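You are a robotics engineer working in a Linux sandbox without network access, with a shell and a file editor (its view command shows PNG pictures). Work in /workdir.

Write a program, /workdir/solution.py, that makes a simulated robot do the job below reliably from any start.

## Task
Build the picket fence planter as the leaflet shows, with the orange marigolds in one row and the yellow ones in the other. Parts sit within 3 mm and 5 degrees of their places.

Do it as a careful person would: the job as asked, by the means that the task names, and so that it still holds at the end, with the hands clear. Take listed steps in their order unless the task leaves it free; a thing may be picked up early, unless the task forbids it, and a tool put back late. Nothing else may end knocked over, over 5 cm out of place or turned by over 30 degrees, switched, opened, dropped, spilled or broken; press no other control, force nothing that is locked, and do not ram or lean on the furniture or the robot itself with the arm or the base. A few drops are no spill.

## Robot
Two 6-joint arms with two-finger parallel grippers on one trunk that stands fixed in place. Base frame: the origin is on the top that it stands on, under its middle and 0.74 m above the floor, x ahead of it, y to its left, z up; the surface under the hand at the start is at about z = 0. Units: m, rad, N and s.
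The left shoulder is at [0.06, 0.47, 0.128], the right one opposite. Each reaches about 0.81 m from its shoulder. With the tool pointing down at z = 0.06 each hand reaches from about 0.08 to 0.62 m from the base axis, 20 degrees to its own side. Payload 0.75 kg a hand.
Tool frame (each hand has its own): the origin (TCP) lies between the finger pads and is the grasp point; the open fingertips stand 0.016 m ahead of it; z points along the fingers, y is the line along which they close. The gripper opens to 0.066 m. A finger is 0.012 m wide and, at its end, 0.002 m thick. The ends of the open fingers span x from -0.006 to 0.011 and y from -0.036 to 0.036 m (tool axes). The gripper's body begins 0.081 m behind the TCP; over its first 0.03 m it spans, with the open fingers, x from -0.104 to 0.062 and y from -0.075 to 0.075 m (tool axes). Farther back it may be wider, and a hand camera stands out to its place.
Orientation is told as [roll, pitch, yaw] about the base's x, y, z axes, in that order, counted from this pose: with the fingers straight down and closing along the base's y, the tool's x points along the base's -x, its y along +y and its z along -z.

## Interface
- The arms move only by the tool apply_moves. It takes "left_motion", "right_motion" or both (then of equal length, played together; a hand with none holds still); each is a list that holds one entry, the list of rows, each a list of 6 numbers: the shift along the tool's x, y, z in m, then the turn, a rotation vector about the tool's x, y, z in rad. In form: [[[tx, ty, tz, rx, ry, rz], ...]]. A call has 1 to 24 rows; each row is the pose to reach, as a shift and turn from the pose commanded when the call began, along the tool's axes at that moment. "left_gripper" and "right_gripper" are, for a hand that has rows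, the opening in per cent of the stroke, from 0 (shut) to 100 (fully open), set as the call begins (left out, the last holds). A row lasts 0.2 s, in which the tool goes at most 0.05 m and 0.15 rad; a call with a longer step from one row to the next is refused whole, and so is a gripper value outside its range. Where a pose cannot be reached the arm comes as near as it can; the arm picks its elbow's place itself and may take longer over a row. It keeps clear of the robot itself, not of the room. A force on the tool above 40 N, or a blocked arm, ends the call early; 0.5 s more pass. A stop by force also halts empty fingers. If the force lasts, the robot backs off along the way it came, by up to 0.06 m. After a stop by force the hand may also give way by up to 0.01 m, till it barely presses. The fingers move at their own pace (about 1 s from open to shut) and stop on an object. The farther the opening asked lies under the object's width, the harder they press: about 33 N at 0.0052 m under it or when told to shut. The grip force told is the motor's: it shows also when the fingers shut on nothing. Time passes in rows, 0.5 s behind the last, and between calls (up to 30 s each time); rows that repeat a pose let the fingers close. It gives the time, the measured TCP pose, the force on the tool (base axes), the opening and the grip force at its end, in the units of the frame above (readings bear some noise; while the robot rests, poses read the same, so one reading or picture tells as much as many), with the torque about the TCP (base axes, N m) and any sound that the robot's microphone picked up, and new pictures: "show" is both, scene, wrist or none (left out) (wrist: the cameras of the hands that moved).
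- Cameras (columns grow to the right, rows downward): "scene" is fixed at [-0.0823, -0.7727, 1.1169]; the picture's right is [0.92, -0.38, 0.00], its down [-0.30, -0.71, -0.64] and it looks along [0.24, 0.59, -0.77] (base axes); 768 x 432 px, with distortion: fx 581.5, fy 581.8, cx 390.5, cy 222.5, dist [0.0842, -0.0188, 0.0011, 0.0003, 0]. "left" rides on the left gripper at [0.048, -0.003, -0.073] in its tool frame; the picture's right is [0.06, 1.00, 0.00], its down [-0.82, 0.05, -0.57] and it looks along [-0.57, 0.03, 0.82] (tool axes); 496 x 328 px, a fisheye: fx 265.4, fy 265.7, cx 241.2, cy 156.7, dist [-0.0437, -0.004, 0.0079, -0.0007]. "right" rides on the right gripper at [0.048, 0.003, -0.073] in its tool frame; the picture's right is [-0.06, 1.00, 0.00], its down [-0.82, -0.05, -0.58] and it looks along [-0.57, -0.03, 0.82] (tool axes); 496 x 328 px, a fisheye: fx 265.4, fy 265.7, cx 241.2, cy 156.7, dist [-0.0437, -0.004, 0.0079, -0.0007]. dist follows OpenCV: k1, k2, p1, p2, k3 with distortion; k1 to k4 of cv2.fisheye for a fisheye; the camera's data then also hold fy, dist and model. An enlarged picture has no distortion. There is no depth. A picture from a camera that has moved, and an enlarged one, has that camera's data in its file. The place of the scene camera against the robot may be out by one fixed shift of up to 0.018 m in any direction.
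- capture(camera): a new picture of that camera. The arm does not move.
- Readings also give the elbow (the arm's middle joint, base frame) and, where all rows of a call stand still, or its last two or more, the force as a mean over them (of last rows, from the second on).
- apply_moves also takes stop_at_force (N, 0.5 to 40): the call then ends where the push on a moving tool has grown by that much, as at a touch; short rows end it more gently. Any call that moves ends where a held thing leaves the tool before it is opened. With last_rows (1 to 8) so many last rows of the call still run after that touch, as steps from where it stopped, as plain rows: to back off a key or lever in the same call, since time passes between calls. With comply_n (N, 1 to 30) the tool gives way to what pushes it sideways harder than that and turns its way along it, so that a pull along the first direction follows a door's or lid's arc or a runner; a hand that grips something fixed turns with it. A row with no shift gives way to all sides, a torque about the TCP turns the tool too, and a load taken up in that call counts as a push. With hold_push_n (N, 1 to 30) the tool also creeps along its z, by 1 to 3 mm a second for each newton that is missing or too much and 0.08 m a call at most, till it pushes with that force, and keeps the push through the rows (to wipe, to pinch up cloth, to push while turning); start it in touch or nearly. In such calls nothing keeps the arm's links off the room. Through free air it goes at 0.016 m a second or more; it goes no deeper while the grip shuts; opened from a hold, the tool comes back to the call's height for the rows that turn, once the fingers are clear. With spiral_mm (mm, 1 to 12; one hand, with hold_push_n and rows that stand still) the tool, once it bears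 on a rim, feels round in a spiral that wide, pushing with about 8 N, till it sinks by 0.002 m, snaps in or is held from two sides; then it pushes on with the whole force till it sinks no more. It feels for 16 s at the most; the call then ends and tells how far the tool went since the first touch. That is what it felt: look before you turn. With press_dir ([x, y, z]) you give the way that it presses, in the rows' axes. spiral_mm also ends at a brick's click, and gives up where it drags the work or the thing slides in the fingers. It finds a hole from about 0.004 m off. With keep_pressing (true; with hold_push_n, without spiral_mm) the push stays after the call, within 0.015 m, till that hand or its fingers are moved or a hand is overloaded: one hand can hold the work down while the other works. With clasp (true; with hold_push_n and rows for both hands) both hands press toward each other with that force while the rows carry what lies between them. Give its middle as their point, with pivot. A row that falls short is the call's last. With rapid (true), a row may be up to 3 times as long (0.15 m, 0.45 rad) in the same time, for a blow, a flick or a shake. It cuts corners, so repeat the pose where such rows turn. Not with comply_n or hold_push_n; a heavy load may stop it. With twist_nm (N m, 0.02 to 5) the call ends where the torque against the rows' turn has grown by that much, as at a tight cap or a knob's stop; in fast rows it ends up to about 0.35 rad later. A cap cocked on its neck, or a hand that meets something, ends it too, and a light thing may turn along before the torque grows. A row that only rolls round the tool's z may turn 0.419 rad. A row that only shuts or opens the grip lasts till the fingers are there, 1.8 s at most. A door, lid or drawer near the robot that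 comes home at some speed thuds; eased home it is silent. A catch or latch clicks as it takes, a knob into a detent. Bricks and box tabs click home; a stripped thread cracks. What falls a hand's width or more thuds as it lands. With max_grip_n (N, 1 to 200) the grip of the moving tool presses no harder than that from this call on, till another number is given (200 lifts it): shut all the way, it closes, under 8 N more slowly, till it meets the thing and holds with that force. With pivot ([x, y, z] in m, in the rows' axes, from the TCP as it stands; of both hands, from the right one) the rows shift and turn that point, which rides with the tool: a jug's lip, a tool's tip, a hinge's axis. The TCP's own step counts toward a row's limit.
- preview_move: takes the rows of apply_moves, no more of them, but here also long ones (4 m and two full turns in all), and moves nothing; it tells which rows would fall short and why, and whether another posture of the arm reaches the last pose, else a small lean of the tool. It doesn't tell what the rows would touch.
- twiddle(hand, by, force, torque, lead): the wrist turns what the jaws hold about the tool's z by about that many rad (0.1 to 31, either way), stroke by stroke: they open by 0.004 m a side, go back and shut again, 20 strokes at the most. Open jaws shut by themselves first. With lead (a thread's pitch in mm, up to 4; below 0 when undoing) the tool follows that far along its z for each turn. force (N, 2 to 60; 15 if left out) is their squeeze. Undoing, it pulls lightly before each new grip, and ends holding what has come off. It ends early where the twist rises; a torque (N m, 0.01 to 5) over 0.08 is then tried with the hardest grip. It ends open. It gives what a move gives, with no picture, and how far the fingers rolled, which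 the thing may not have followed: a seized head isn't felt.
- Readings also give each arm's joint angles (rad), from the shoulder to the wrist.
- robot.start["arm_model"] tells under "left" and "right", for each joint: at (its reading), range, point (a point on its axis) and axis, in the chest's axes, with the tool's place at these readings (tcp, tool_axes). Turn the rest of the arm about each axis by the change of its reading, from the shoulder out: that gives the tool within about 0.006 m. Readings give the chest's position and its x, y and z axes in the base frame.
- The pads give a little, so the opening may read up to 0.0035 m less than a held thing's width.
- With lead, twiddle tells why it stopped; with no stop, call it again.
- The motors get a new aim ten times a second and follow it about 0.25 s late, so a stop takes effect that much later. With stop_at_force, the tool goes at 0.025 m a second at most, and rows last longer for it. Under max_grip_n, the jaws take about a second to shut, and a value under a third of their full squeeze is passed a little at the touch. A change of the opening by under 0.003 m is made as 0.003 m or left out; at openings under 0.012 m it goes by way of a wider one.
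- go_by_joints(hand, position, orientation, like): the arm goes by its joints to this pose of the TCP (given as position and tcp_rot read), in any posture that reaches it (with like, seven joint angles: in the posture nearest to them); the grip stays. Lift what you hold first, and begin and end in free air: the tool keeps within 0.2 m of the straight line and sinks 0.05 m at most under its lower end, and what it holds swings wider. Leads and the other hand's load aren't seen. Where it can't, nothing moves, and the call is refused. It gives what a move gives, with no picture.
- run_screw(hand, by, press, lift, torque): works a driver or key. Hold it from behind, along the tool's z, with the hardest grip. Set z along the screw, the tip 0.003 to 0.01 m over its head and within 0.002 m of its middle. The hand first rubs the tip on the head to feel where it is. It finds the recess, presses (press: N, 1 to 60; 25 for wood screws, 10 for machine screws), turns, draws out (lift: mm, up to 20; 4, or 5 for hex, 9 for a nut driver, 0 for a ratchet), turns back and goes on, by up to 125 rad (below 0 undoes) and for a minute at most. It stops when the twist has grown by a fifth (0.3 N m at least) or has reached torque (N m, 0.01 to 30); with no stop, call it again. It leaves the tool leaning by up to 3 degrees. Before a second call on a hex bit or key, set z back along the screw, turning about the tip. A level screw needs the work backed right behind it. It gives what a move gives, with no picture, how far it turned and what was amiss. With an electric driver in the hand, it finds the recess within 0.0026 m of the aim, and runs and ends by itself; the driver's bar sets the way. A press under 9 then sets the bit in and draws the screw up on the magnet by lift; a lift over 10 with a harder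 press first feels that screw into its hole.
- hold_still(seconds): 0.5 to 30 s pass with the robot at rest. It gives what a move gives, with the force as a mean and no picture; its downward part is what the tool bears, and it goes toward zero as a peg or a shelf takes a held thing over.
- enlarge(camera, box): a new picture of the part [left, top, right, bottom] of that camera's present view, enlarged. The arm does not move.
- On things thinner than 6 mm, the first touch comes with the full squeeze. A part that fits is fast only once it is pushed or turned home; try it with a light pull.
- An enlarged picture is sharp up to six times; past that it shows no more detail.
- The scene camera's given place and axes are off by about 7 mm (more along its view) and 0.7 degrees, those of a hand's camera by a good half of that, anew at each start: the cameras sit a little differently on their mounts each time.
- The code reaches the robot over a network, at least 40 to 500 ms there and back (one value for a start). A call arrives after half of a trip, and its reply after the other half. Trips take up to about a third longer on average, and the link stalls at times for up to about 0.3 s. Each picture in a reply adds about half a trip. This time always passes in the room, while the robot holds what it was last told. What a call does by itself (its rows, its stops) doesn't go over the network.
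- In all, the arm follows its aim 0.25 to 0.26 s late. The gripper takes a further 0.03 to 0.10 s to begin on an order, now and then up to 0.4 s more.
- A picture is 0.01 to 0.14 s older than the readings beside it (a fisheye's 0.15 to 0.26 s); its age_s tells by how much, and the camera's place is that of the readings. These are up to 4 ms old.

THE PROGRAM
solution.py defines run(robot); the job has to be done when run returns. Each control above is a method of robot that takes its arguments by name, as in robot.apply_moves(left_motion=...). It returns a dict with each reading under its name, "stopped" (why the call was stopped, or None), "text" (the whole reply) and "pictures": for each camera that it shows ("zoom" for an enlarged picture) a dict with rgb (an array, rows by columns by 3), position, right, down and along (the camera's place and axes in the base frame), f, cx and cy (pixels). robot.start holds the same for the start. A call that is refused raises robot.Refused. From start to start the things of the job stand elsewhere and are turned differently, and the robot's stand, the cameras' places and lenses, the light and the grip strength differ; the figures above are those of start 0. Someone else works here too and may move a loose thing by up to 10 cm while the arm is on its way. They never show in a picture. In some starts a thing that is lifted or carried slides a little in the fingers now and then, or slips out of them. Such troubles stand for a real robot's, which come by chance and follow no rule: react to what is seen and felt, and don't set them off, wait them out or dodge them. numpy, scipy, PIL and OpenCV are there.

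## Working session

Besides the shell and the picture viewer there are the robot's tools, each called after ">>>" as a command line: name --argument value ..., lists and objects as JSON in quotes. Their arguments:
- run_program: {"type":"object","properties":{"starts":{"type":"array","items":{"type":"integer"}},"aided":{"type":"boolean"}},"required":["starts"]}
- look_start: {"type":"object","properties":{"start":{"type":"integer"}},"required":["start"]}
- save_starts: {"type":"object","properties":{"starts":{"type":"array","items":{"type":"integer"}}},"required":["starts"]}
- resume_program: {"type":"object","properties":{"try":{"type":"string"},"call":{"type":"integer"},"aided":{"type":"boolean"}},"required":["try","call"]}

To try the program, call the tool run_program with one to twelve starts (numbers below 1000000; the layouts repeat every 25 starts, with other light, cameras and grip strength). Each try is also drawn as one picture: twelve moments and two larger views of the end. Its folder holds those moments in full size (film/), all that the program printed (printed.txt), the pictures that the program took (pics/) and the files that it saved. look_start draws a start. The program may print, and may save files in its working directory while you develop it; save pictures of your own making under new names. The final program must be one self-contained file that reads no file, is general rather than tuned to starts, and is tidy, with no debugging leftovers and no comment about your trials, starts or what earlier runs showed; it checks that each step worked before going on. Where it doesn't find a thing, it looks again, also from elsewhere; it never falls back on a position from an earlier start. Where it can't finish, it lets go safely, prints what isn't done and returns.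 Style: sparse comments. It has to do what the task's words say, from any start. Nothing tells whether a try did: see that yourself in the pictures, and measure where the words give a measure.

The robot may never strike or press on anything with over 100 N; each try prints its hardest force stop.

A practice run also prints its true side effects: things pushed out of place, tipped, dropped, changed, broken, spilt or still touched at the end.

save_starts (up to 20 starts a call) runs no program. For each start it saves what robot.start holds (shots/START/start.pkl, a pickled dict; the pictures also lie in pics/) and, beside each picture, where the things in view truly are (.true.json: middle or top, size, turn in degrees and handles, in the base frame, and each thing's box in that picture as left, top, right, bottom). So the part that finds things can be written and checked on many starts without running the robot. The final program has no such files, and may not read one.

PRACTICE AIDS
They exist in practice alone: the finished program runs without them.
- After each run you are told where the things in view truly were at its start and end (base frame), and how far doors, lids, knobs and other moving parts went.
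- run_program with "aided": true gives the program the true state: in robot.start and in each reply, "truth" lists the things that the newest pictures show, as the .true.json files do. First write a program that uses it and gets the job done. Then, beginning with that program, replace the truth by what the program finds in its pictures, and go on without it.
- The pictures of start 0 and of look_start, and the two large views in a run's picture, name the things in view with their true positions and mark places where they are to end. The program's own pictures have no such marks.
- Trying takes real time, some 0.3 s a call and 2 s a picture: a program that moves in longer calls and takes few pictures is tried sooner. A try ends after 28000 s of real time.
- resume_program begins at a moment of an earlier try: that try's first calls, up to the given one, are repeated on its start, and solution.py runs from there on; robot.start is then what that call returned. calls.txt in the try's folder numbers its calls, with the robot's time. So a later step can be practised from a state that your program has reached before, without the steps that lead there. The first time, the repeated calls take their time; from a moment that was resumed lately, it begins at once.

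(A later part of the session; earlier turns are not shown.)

View /workdir/pics/m.png

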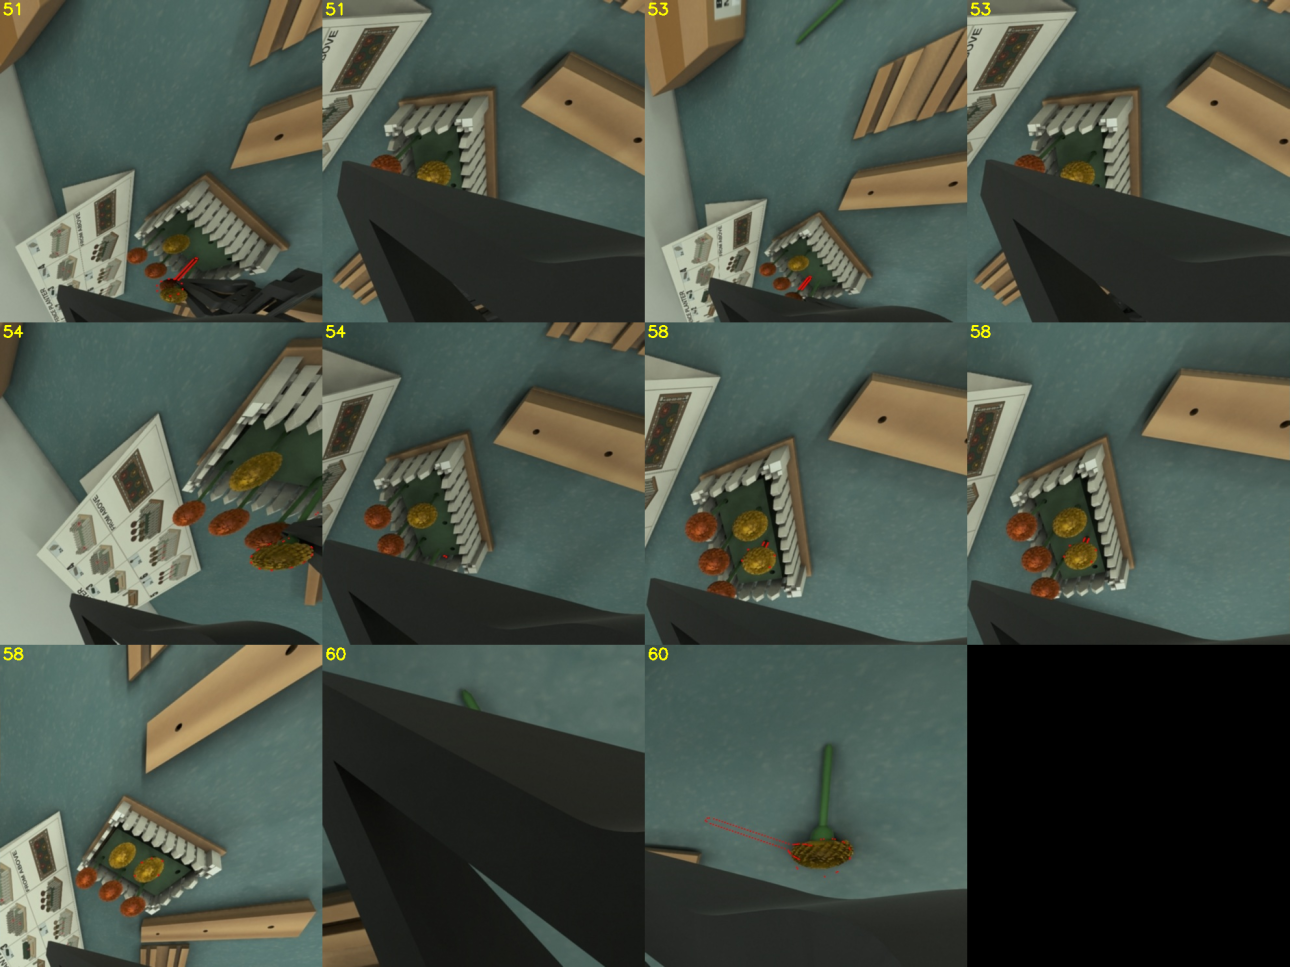

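```bash
cd /workdir && wc -l src/*.py && cat src/a_geom.py src/b_vision.py src/c_parts.py
```

```text
  157 src/a_geom.py
  260 src/b_vision.py
  161 src/c_parts.py
  157 src/d_arm.py
  303 src/e_scene.py
  106 src/f_motion.py
  188 src/g_plan.py
  449 src/h_job.py
 1781 total
"""Builds the picket fence planter with two arms, guided by the hand cameras."""
import itertools
from collections import namedtuple
from functools import cache, cached_property

import cv2
import numpy as np
from scipy import ndimage
from scipy.optimize import least_squares
from scipy.spatial import ConvexHull
from scipy.spatial.transform import Rotation

PI = np.pi
MM = 0.001
DEG = PI / 180
EX, EY, EZ = np.eye(3)
DOWN = np.diag([-1.0, 1.0, -1.0])
PIXEL_ORIGIN = 0.5
norm = np.linalg.norm
Fit = namedtuple("Fit", "pose info share count")
Sight = namedtuple("Sight", "view camera blockers")
rng = np.random.default_rng(0)


# ---------------------------------------------------------------- geometry

def vec(*values):
    return np.array(values, float)


def unit(v):
    return v / (norm(v, axis=-1, keepdims=True) + 1e-12)


def cross(a, b):
    return a[..., [1, 2, 0]] * b[..., [2, 0, 1]] - a[..., [2, 0, 1]] * b[..., [1, 2, 0]]


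def wrap(angle, period=2 * PI):
    return (angle + period / 2) % period - period / 2


def rot(v):
    return cv2.Rodrigues(np.array(v, float))[0]


def rotvec(R):
    return Rotation.from_matrix(R).as_rotvec()


def pose(p=(0, 0, 0), R=None):
    T = np.eye(4)
    T[:3, 3] = p
    if R is not None:
        T[:3, :3] = R
    return T


def flat(x, y, yaw, z=0.0):
    return pose((x, y, z), rot(EZ * yaw))


def yaw_of(T):
    return np.arctan2(T[1, 0], T[0, 0])


def heading(yaw):
    return vec(np.cos(yaw), np.sin(yaw), 0)


def inv(T):
    return pose(-T[:3, :3].T @ T[:3, 3], T[:3, :3].T)


def place(T, points):
    return np.asarray(points) @ T[:3, :3].T + T[:3, 3]


def twist(x):
    return pose(x[:3], rot(x[3:6]))


def untwist(T):
    return np.r_[T[:3, 3], rotvec(T[:3, :3])]


def adjoint(T):
    """Takes a small motion told in the axes of T to the axes that T is told in."""
    A = np.kron(np.eye(2), T[:3, :3])
    A[:3, 3:] = cross(T[:3, 3], T[:3, :3].T).T
    return A


def shifted(T, by):
    return pose(T[:3, 3] + by, T[:3, :3])


def blend(A, B, s):
    return A @ twist(untwist(inv(A) @ B) * s)


def swing(a, b):
    """The least rotation that takes direction a to direction b."""
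    axis = cross(a, b)
    return rot(unit(axis) * np.arctan2(norm(axis), a @ b))


def frame(z, x):
    z = unit(z)
    y = unit(cross(z, x))
    return np.column_stack([cross(y, z), y, z])


class Chain:
    """Waist, shoulder, elbow and a spherical wrist."""
    JOINTS = [0, 1, 3, 4, 5, 6]

    def __init__(self, model, chest):
        points = np.array(model["point"]) + chest
        mirror = model["axis"][0][2]
        self.limits = np.array(model["range"])[self.JOINTS]
        self.shoulder = points[1]
        upper = points[3] - points[1]
        self.upper = norm(upper)
        self.fore = norm(points[5] - points[3])
        self.hand = norm(np.array(model["tcp"]) + chest - points[5])
        self.crook = np.arctan2(upper @ heading(mirror * model["at"][0]), upper[2]) - model["at"][1]

    def links(self, q):
        out = heading(q[0])
        a, b = q[1] + self.crook, q[1] + q[2]
        elbow = self.shoulder + self.upper * (out * np.sin(a) + EZ * np.cos(a))
        wrist = elbow + self.fore * (out * np.sin(b) + EZ * np.cos(b))
        R = rot(EZ * q[0]) @ rot(EY * b) @ rot(EZ * q[3]) @ rot(EY * q[4]) @ rot(EZ * q[5])
        return elbow, wrist, pose(wrist + self.hand * R[:, 2], R)

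    def forward(self, q):
        return self.links(q)[2]

    def jacobian(self, q):
        elbow, wrist, T = self.links(q)
        side, fore = heading(q[0] + PI / 2), unit(wrist - elbow)
        axes = np.array([EZ, side, side, fore, rot(fore * q[3]) @ side, T[:3, 2]])
        levers = T[:3, 3] - np.array([self.shoulder, self.shoulder, elbow, wrist, wrist, wrist])
        return np.vstack([cross(axes, levers).T, axes.T])

    def inverse(self, T):
        """Joint angles with the wrist bent forward; out of reach, the arm is straight."""
        w = T[:3, 3] - self.hand * T[:3, 2] - self.shoulder
        cosine = np.clip((w @ w - self.upper ** 2 - self.fore ** 2) / (2 * self.upper * self.fore), -1, 1)
        bend = np.arccos(cosine)
        a = np.arctan2(np.hypot(w[0], w[1]), w[2])
        a -= np.arctan2(self.fore * np.sin(bend), self.upper + self.fore * cosine)
        waist = np.arctan2(w[1], w[0])
        M = (rot(EZ * waist) @ rot(EY * (a + bend))).T @ T[:3, :3]
        return vec(waist, a - self.crook, bend + self.crook, np.arctan2(M[1, 2], M[0, 2]),
                   np.arccos(np.clip(M[2, 2], -1, 1)), np.arctan2(M[2, 1], -M[2, 0]))


# ---------------------------------------------------------------- shapes

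class Shape:
    """A union of convex solids, given by their corners in millimetres."""

    def __init__(self, solids, holes=()):
        self.solids = [np.array(s, float) * MM for s in solids]
        self.holes = holes
        self.corners = np.vstack(self.solids)
        self.low, self.high = self.corners.min(axis=0), self.corners.max(axis=0)
        self.feet = self.corners[self.corners[:, 2] < self.low[2] + MM]
        self.middle = (self.low + self.high) / 2
        self.faces = []
        for corners in self.solids:
            planes = ConvexHull(corners).equations
            self.faces.append(planes[np.unique(np.round(planes, 5) + 0.0, axis=0, return_index=True)[1]])
        most = max(map(len, self.faces))
        self.planes = np.array([np.vstack([f] + [f[:1]] * (most - len(f))) for f in self.faces])

    def segments(self):
        for corners, planes in zip(self.solids, self.faces):
            on = np.abs(corners @ planes[:, :3].T + planes[:, 3]) < 1e-7
            for i, j in itertools.combinations(range(len(corners)), 2):
                if (on[i] & on[j]).sum() >= 2:
                    yield corners[i], corners[j]

    @cache
    def skin(self, step):
        points = [self.corners]
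        for corners in self.solids:
            for triangle in corners[ConvexHull(corners).simplices]:
                n = 1 + int(1.5 * np.ptp(triangle, axis=0).max() / step)
                points.append(np.array([(i, j, n - i - j) for i in range(n + 1) for j in range(n + 1 - i)]) @ triangle / n)
        points = np.vstack(points)
        return points[np.unique(np.rint(points / step) + 0.0, axis=0, return_index=True)[1]]

    @cached_property
    def edges(self):
        points, along = [], []
        for a, b in self.segments():
            if norm(b - a) > 2.8 * MM:
                n = np.clip(int(norm(b - a) / (4 * MM)), 2, 40)
                points += list(np.linspace(a, b, n + 2)[1:-1])
                along += [unit(b - a)] * n
        points, along = np.array(points), np.array(along)
        u = unit(cross(along, vec(0.31, 0.57, 0.76)))
        buried = sum(self.distance(points + 1e-4 * (u * np.cos(a) + cross(along, u) * np.sin(a))) < 0
                     for a in np.arange(24) * PI / 12)
        real = (buried != 12) & (buried < 23)
        out = np.array([heading(a) for a in np.arange(14) * PI / 7])
        return (np.vstack([points[real]] + [hole + HOLE_RADIUS * out for hole in self.holes]),
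                np.vstack([along[real]] + [cross(EZ, out)] * len(self.holes)))

    def outline(self, eye):
        """Points on the edges seen from eye, their directions and how rough they are."""
        points, along = self.edges
        seen = ~self.hides(eye, points, -2e-5)
        return points[seen], along[seen], np.zeros(seen.sum())

    def distance(self, points):
        """A lower bound on the distance to the shape, negative inside."""
        return (self.planes[..., :3] @ points.T + self.planes[..., 3:]).max(axis=1).min(axis=0)

    def hides(self, eye, points, grow):
        at_eye = (self.planes[..., :3] @ eye + self.planes[..., 3] - grow)[..., None].astype(np.float32)
        rate = self.planes[..., :3].astype(np.float32) @ (points - eye).T.astype(np.float32) + 1e-12
        meet = -at_eye / rate
        enter = np.where(rate < 0, meet, 0).max(axis=1)
        leave = np.where(rate > 0, meet, 1).min(axis=1)
        return np.any(np.maximum(enter, 0) < np.minimum(leave, 1), axis=0)


def slab(x, y, z):
    """Corners of a box or rectangle; a lone x or y is a half width."""
    spans = [(-v, v) if np.isscalar(v) else v for v in (x, y)]
    return np.array(list(itertools.product(*spans, np.atleast_1d(z))), float)


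def stack(*layers):
    return np.vstack([slab(*layer) for layer in layers])


def mirrored(solids, x=(1, -1), y=(1, -1)):
    return [s * (i, j, 1) for s in solids for i in x for j in y]


def turned(profile, sides=8):
    return np.array([r * heading(2 * PI * k / sides) + z * EZ for z, r in profile for k in range(sides)])


# ---------------------------------------------------------------- pictures

COLOURS = {
    "table": lambda red, blue, light: (abs(red) < 0.09) & (abs(blue) < 0.08),
    "green": lambda red, blue, light: (red < 0.0) & (blue < -0.15) & (light > 0.2),
    "wood": lambda red, blue, light: (abs(red - 0.46) < 0.14) & (abs(blue + 0.36) < 0.21) & (light > 0.35),
    "white": lambda red, blue, light: (abs(red - 0.22) < 0.09) & (abs(blue + 0.04) < 0.1) & (light > 0.7),
    "yellow": lambda red, blue, light: (abs(red - 0.42) < 0.2) & (blue < -0.7) & (light > 0.25),
    "orange": lambda red, blue, light: (red > 0.66) & (blue < -0.3) & (light > 0.25),
}


class View:
    """One picture with its lens; points are given in the camera's frame."""

    def __init__(self, picture, cast=(0, 0)):
        rgb = picture["rgb"]
        self.size = vec(rgb.shape[1], rgb.shape[0])
        self.f = picture["f"]
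        self.scale = vec(self.f, picture.get("fy", self.f))
        self.centre = vec(picture["cx"], picture["cy"]) - PIXEL_ORIGIN
        self.fisheye = picture.get("model") == "fisheye"
        self.dist = picture["dist"] if self.fisheye else np.zeros(4)
        axes = np.column_stack([picture["right"], picture["down"], picture["along"]])
        self.told = pose(picture["position"], rot(rotvec(axes)))
        self.smooth = cv2.GaussianBlur(rgb.astype(np.float32), (0, 0), 0.8)
        self.cast = cast

    def bend(self, a):
        k, s = self.dist, a * a
        return 1 + s * (k[0] + s * (k[1] + s * (k[2] + s * k[3])))

    def project(self, P):
        off = norm(P[..., :2], axis=-1, keepdims=True) + 1e-12
        depth = np.maximum(P[..., 2:], 1e-4)
        a = np.arctan2(off, depth) if self.fisheye else off / depth
        return P[..., :2] / off * a * self.bend(a) * self.scale + self.centre

    def rays(self, pixels):
        u = (np.asarray(pixels, float) - self.centre) / self.scale
        a = off = norm(u, axis=-1, keepdims=True) + 1e-12
        for _ in range(5):
            a = off / self.bend(a)
        if not self.fisheye:
            a = np.arctan(a)
        return np.concatenate([u / off * np.sin(a), np.cos(a)], axis=-1)

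    def inside(self, pixels, margin=3):
        return np.all((pixels >= margin) & (pixels <= self.size - 1 - margin), axis=-1)

    @cached_property
    def chroma(self):
        """Red and blue against green, and the brightness, all counted from the table's."""
        red, green, blue = cv2.split(np.log(self.smooth + 3))
        red, blue, light = red - green - self.cast[0], blue - green - self.cast[1], self.smooth.max(axis=2)
        table = (np.abs(red) < 0.06) & (np.abs(blue) < 0.06)
        return red, blue, light / (np.median(light[table]) if table.mean() > 0.03 else 100)

    def mask(self, colour):
        return COLOURS[colour](*self.chroma).astype(np.float32)

    def table_colour(self):
        red, blue, _ = self.chroma
        table = (self.smooth[..., 1] > 40) & (red < -0.08) & (blue > -0.2)
        return float(np.median(red[table])), float(np.median(blue[table]))

    def blobs(self, colour, thinnest):
        mask = cv2.morphologyEx(self.mask(colour).astype(np.uint8), cv2.MORPH_OPEN, np.ones((thinnest, thinnest)))
        return [c[:, 0] for c in cv2.findContours(mask, cv2.RETR_EXTERNAL, cv2.CHAIN_APPROX_NONE)[0]]


def sample(image, pixels):
    """Values at an (n, m, 2) array of pixel places."""
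    return cv2.remap(image, pixels.astype(np.float32), None, cv2.INTER_LINEAR, borderMode=cv2.BORDER_REPLICATE)


def in_sight(sight, points):
    """Which points lie in the picture with no blocker, given as (shape, pose, margin), in front."""
    seen = sight.view.inside(sight.view.project(place(inv(sight.camera), points)), 4)
    for shape, at, grow in sight.blockers:
        if seen.any():
            back = inv(at)
            seen[seen] = ~shape.hides(place(back, sight.camera[:3, 3]), place(back, points[seen]), grow)
    return seen


def edge_frames(sight, shape, T):
    """For each edge point in sight: its pixel, its normal and how it moves with the pose."""
    view, local = sight.view, inv(sight.camera) @ T
    points, along, rough = shape.outline(inv(local)[:3, 3])
    P, D = place(local, points), along @ local[:3, :3].T
    keep = in_sight(sight, place(T, points)) & (norm(cross(unit(P), D), axis=1) > 0.25)
    points, P, D = points[keep], P[keep], D[keep]
    across = unit(cross(P, D))
    pixels = view.project(P)
    normal = unit(view.project(P + 1e-5 * D) - pixels)[:, ::-1] * (1, -1)
    gain = np.sum((view.project(P + 1e-5 * across) - pixels) * normal, axis=1) / 1e-5
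    across = across @ local[:3, :3]
    return pixels, normal, gain[:, None] * np.hstack([across, cross(points, across)]), rough[keep]


def edge_peaks(view, pixels, normal, reach):
    """Offsets and strengths of the contrast peaks across each edge point."""
    steps = np.arange(-reach - 2, reach + 3)
    line = pixels[:, None] + steps[None, :, None] * normal[:, None]
    side = (normal[:, ::-1] * (1, -1))[:, None]
    profile = sum(sample(view.smooth, line + k * side) for k in (-1.5, 0, 1.5)) / 3
    level = profile[:, 2:-2].mean(axis=2) + 40
    slope = norm(profile[:, 2:] - profile[:, :-2], axis=2)
    a, b, c = slope[:, :-2], slope[:, 1:-1], slope[:, 2:]
    slant = norm(sample(view.smooth, line + side) - sample(view.smooth, line - side), axis=2)[:, 2:-2]
    offset = steps[2:-2] + np.clip(0.5 * (a - c) / np.minimum(a - 2 * b + c, -1e-6), -0.5, 0.5)
    strength = np.clip(((b - slant) / level - 0.02) / 0.08, 0, 1) * ((b >= a) & (b > c))
    return offset, strength


def measure_edges(sights, shape, T, reach):
    frames = [(s.view, *edge_frames(s, shape, T)) for s in sights]
    frames = [f for f in frames if len(f[1])]
    if sum(len(f[1]) for f in frames) < 12:
        return None
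    J, rough = np.vstack([f[3] for f in frames]), np.concatenate([f[4] for f in frames])
    gain = norm(J[:, :3], axis=1)
    peaks = [edge_peaks(*f[:3], int(np.clip(np.percentile(gain, 90) * reach, 4, 90))) for f in frames]
    return J, gain, rough, np.vstack([p[0] for p in peaks]), np.vstack([p[1] for p in peaks])


def search_edges(sights, shape, T, spread, reach):
    """A coarse match among random poses around T."""
    measured = measure_edges(sights, shape, T, reach)
    if measured is None:
        return T
    J, gain, _, _, strength = (m[::1 + len(measured[0]) // 400] for m in measured)
    middle, rows = strength.shape[1] // 2 + 1, np.arange(len(J))[:, None]
    tries = rng.normal(size=(3000, 6)) @ spread.T * rng.uniform(0.2, 1.3, (3000, 1))
    for width in np.geomspace(max(reach / 7, 0.5 * MM), 0.5 * MM, 6):
        size = max(1.0, width * np.median(gain))
        tent = -np.abs(np.arange(-int(2 * size), int(2 * size) + 1))[None] / (2 * size + 1)
        near = np.pad(ndimage.grey_dilation(strength, structure=tent), ((0, 0), (1, 1)))
        score = near[rows, np.clip(np.rint(J @ tries.T).astype(int) + middle, 0, 2 * middle)].sum(axis=0)
        best = tries[np.argsort(-score)[:40]]
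        metric = J.T @ J / (len(J) * size ** 2) + 9 * np.linalg.inv(spread @ spread.T)
        steps = rng.normal(size=(1200, 6)) @ np.linalg.cholesky(np.linalg.inv(metric)).T
        tries = np.vstack([best, np.repeat(best, 30, axis=0) + 0.6 * steps])
    return T @ twist(best[0])


def fit_edges(sights, shape, guess, spread, reach=6 * MM, pivot=pose()):
    """Refines a pose; returns it, its information and the share of its edges that were found."""
    spread = adjoint(pivot) * np.repeat(spread, 6 // len(spread))
    stiff = np.linalg.inv(spread @ spread.T)
    T = search_edges(sights, shape, guess, spread, reach) if reach else guess
    for coarse in (1.2 * MM, 0.7 * MM):
        measured = measure_edges(sights, shape, T, 3 * MM)
        if measured is None:
            return Fit(guess, np.zeros((6, 6)), 0.0, 0)
        J, gain, rough, offset, strength = measured
        drift, x, rows = untwist(inv(guess) @ T), np.zeros(6), np.arange(len(J))
        for fine in np.geomspace(coarse, coarse / 2, 5):
            width = np.maximum((fine + rough) * gain, 0.6 + 0.4 * fine / MM)
            vote = strength * np.exp(-0.5 * ((offset - (J @ x)[:, None]) / width[:, None]) ** 2)
            best = vote.argmax(axis=1)
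            found = vote[rows, best]
            weight = found / np.maximum(width, 1.0) ** 2
            info = J.T @ (J * weight[:, None])
            x = np.linalg.solve(info + stiff, J.T @ (weight * offset[rows, best]) - stiff @ drift)
        T = T @ twist(x)
    return Fit(T, info, found.mean(), len(found))


# ---------------------------------------------------------------- the kit and the hands

HOLE_RADIUS = 3 * MM
PLATE, POST, BLOCK_TOP, FINGERTIP = 12 * MM, 70 * MM, 36 * MM, 16 * MM
STROKE = 66 * MM
HOLES = [side * vec(x, 17.5, 0) * MM + BLOCK_TOP * EZ for side in (1, -1) for x in (62.5, 12.5, -37.5)]
Grip = namedtuple("Grip", "pose width opening cost force", defaults=(200,))
Kind = namedtuple("Kind", "name shape hull patches grips turns rest", defaults=((), (), (), pose()))
HALF_TURNS = [flat(0, 0, 0), flat(0, 0, PI)]


class Stalk(Shape):
    """A flower, turned about z, with the tip of its stem at the origin."""
    STEM = 2.45
    CALYX = [(-39, STEM), (-33.5, 5.8), (-25.5, 7.2)]
    HEAD = [(-25.5, 7.2), (-23.7, 13.8), (-19, 17), (-14, 18.2), (-9, 17), (-5, 14), (-1.8, 9.3), (0, 3)]

    def __init__(self, length):
        stem = np.array([(0, 0.7), (4, self.STEM), (length + self.CALYX[0][0], self.STEM)])
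        parts = [stem, np.add(self.CALYX, (length, 0)), np.add(self.HEAD, (length, 0))]
        super().__init__([turned(part) for part in parts])
        self.neck, self.heart = stem[-1, 0] * MM, (length - 14) * MM
        rings = []
        for part, step, rough in zip(parts, (2.5, 1.5, 3), (0, 0.2, 0.9)):
            for a, b in zip(part, part[1:]):
                slope = np.arctan2(*(b - a)[::-1])
                rings += [(*p * MM, slope, rough * MM) for p in np.linspace(a, b, 3 + int(norm(b - a) / step))[1:-1]]
        self.rings = np.array(rings)

    def outline(self, eye):
        z, r, slope, rough = np.tile(self.rings, (2, 1)).T
        cosine = (r + np.tan(slope) * (eye[2] - z)) / (np.hypot(*eye[:2]) + 1e-9)
        a = np.arctan2(eye[1], eye[0]) + np.repeat([1, -1], len(self.rings)) * np.arccos(np.clip(cosine, -1, 1))
        out = np.column_stack([np.cos(a), np.sin(a), 0 * a])
        points = out * r[:, None] + np.outer(z, EZ)
        along = out * np.sin(slope)[:, None] + np.outer(np.cos(slope), EZ)
        seen = (np.abs(cosine) < 1) & ~self.hides(eye, points, -0.3 * MM)
        return points[seen], along[seen], rough[seen]


class Fingertips:
    """The edges of the fingertips that the hand's own camera sees against the table."""
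    LINES = [((-5, 0, 16), (5, 0, 16)), ((-5, 0, 16), (-19.5, 4.1, -24)), ((5, 2, 16), (10.9, 15.4, -14))]

    def __init__(self, gap):
        ends = np.vstack(mirrored([np.array(self.LINES) * MM + (gap / 2 - 0.1 * MM) * EY], x=(1,)))
        self.points = np.vstack([np.linspace(a, b, 16)[1:-1] for a, b in ends])
        self.along = np.repeat(unit(ends[:, 1] - ends[:, 0]), 14, axis=0)

    def outline(self, eye):
        return self.points, self.along, np.zeros(len(self.points))


def finger_solids(gap_mm):
    middle = ((-24, 15.5), (5, 25), -35)
    finger = [stack((5, (0, 2), 16), middle), stack(middle, ((-31, 25), (6, 28), -48), ((-24, 19), (6, 28), -78))]
    return mirrored([solid + gap_mm / 2 * EY for solid in finger], x=(1,))


PALM = [slab((-25, 20), 76, (-106, -77)), slab((18, 60), 13, (-103, -72)), slab((-43, 27), 31, (-225, -95)),
        slab((-120, -40), 25, (-150, -100))]
FOREARM = Shape([slab(33, 38, (-35, 320))])
UPPER_ARM = Shape([slab(55, 50, (0, 330))])
ARM_FOOT = Shape([slab((-130, 105), 105, (0, 25)), slab((-130, 65), 65, (0, 165))])
POLE = Shape([turned([(0, 52), (55, 52)]), stack((32, 32, 55), ((-260, 0), 45, 620))])


@cache
def fingers_shape(gap_mm):
    return Shape(finger_solids(gap_mm))


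@cache
def hand_shape(gap_mm):
    return Shape(finger_solids(gap_mm) + PALM)


@cache
def hand_skin(gap_mm):
    """Points on the hand, with the extra berth that each is given."""
    solids = finger_solids(gap_mm)
    skins = [Shape(part).skin(step * MM) for part, step in ((solids[:2], 3.5), (solids[2:], 8), (PALM, 13))]
    return np.vstack(skins), np.repeat(vec(0, 2, 5) * MM, [len(skin) for skin in skins])


def top_grips(spots, width, opening):
    """Grips across an upright part, with the fingertips at (x, z) and the hand leaning along it."""
    return [Grip(pose(vec(x, 0, z) * MM, rot(EY * lean * DEG) @ DOWN) @ roll @ pose(-FINGERTIP * EZ),
                 width * MM, opening * MM, abs(x) / 60 + (lean / 60) ** 2)
            for x, z in spots for lean in range(-60, 61, 15) for roll in HALF_TURNS]


def flower_kind(colour, length):
    shape = Stalk(length)

    def grip(at, lean, roll, width, opening, cost, *force):
        T = pose(at * EZ, rot(EY * (90 + lean) * DEG)) @ roll @ pose((6 * MM - FINGERTIP) * EZ)
        return Grip(T, width * MM, opening * MM, cost + (lean / 50) ** 2, *force)

    grips = [grip(shape.neck - below * MM, lean, roll, 4.5, 18, below / 60)
             for below in (7, 13, 20, 30, 44) for lean in (-35, -20, -7, 7, 20, 35) for roll in HALF_TURNS]
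    head = Shape([shape.solids[-1] / MM])
    grips = [g for g in grips if head.distance(place(g.pose, hand_skin(4)[0])).min() > 1.5 * MM]
    grips += [grip(shape.heart, lean, roll, 35, 52, 1.0, 15) for lean in (-35, -15, 7, 30, 55) for roll in HALF_TURNS]
    tilt = np.arcsin(16 * MM / shape.heart)
    rest = pose(2 * MM * EZ, rot(EY * (PI / 2 - tilt)))
    return Kind(colour + " marigold", shape, shape, (), grips, [flat(0, 0, k * PI / 12) for k in range(24)],
                shifted(rest, -shape.neck * EX))


def panel_kind(name, pickets, half):
    xs = (np.arange(pickets) - (pickets - 1) / 2) * 18.7
    span = xs[-1] + 7
    picket = np.vstack([slab(7, 3.45, (0, 60)), [(0, 3.45, 70), (0, -3.45, 70)]])
    shape = Shape([picket + x * EX for x in xs] + mirrored([slab((half - 8, half), 2, (0, 52))], y=(1,))
                  + [slab(half - 8, 2, z) for z in ((10, 18), (35, 43))])
    hull = Shape([stack((span, 3.5, (0, 60)), (span - 7, 3.5, 70)), slab(half, 2, (0, 52))])
    patches = [("white", [slab(span, 4, z)]) for z in (35, 55)]
    spots = [(x, z) for x in xs if abs(x) < 50 for z in (44, 52)]
    return Kind(name + " panel", shape, hull, patches, top_grips(spots, 6.9, 20), HALF_TURNS)


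def holder_kind(name, half):
    ridges = mirrored([slab(half, y, (8, 20)) for y in ((12, 23.4), (32.5, 44))], x=(1,))
    shape = Shape([slab(half, 44, (0, 8))] + ridges)
    return Kind(name + " panel holder", shape, shape, [("wood", [slab(half, 44, 16)])])


def base_kind():
    def column(x, y, inset_x, inset_y):
        return stack((x, y, (12, 67)), (np.add(x, inset_x), np.add(y, inset_y), 70)) + (87, 42, 0)

    low, high, none = (1.4, 0), (0, -1.4), (0, 0)
    post = [column((-3.2, 8), (-3.2, 8), low, low), column((-8, -3.2), (2.55, 8), none, low),
            column((2.55, 8), (-8, -3.2), low, none), column((-8, -2.55), (-8, -2.55), high, high)]
    ribs = (mirrored([stack((60, (28.6, 31.6), (12, 13)), (60, (30, 31.6), 15))], x=(1,))
            + mirrored([stack(((75.6, 78.6), 20, (12, 13)), ((77, 78.6), 20, 15))], y=(1,)))
    plate = [slab(99.6, 54.6, (0, 12))]
    return Kind("base", Shape(plate + mirrored(post) + ribs), Shape(plate + mirrored([slab((79, 95), (34, 50), (12, 70))])),
                [("wood", [slab(100, 55, 12)]), ("white", mirrored([slab((79, 95), (34, 50), 62)]))])


def box_kind(name, colour, x, y, z, holes=(), grips=()):
    shape = Shape([slab(x, y, (0, z))], holes)
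    return Kind(name, shape, shape, [(colour, [slab(x, y, z)])], grips, HALF_TURNS)


BASE = base_kind()
BLOCK = box_kind("stem block", "green", 75, 28, 36, HOLES, top_grips([(x, 15) for x in range(-45, 46, 15)], 56, 66))
STAND = box_kind("flower stand", "wood", 100, 25, 40)
CARTON = box_kind("carton", "wood", 100, 70, 110)
LONG, SHORT = panel_kind("long", 8, 83.5), panel_kind("short", 3, 38.5)
LONG_HOLDER, SHORT_HOLDER = holder_kind("long", 78.5), holder_kind("short", 33.5)
ORANGE, YELLOW = flower_kind("orange", 140), flower_kind("yellow", 110)
FENCE = Shape([slab(91, 46, (12, 82))])
BLOOMS = Shape([slab(81, 36, (95, 152))])
EASEL = Shape([stack((210, 97, 0), (210, (37, 39), 265))])
LEAFLET = Kind("leaflet", EASEL, EASEL, [("white", [slab(210, (-97, 0), 0)]), ("table", [slab(210, (-120, -100), 0)])]
               + [("table", [slab(x, (-97, -20), 0)]) for x in ((215, 240), (-240, -215))])
```

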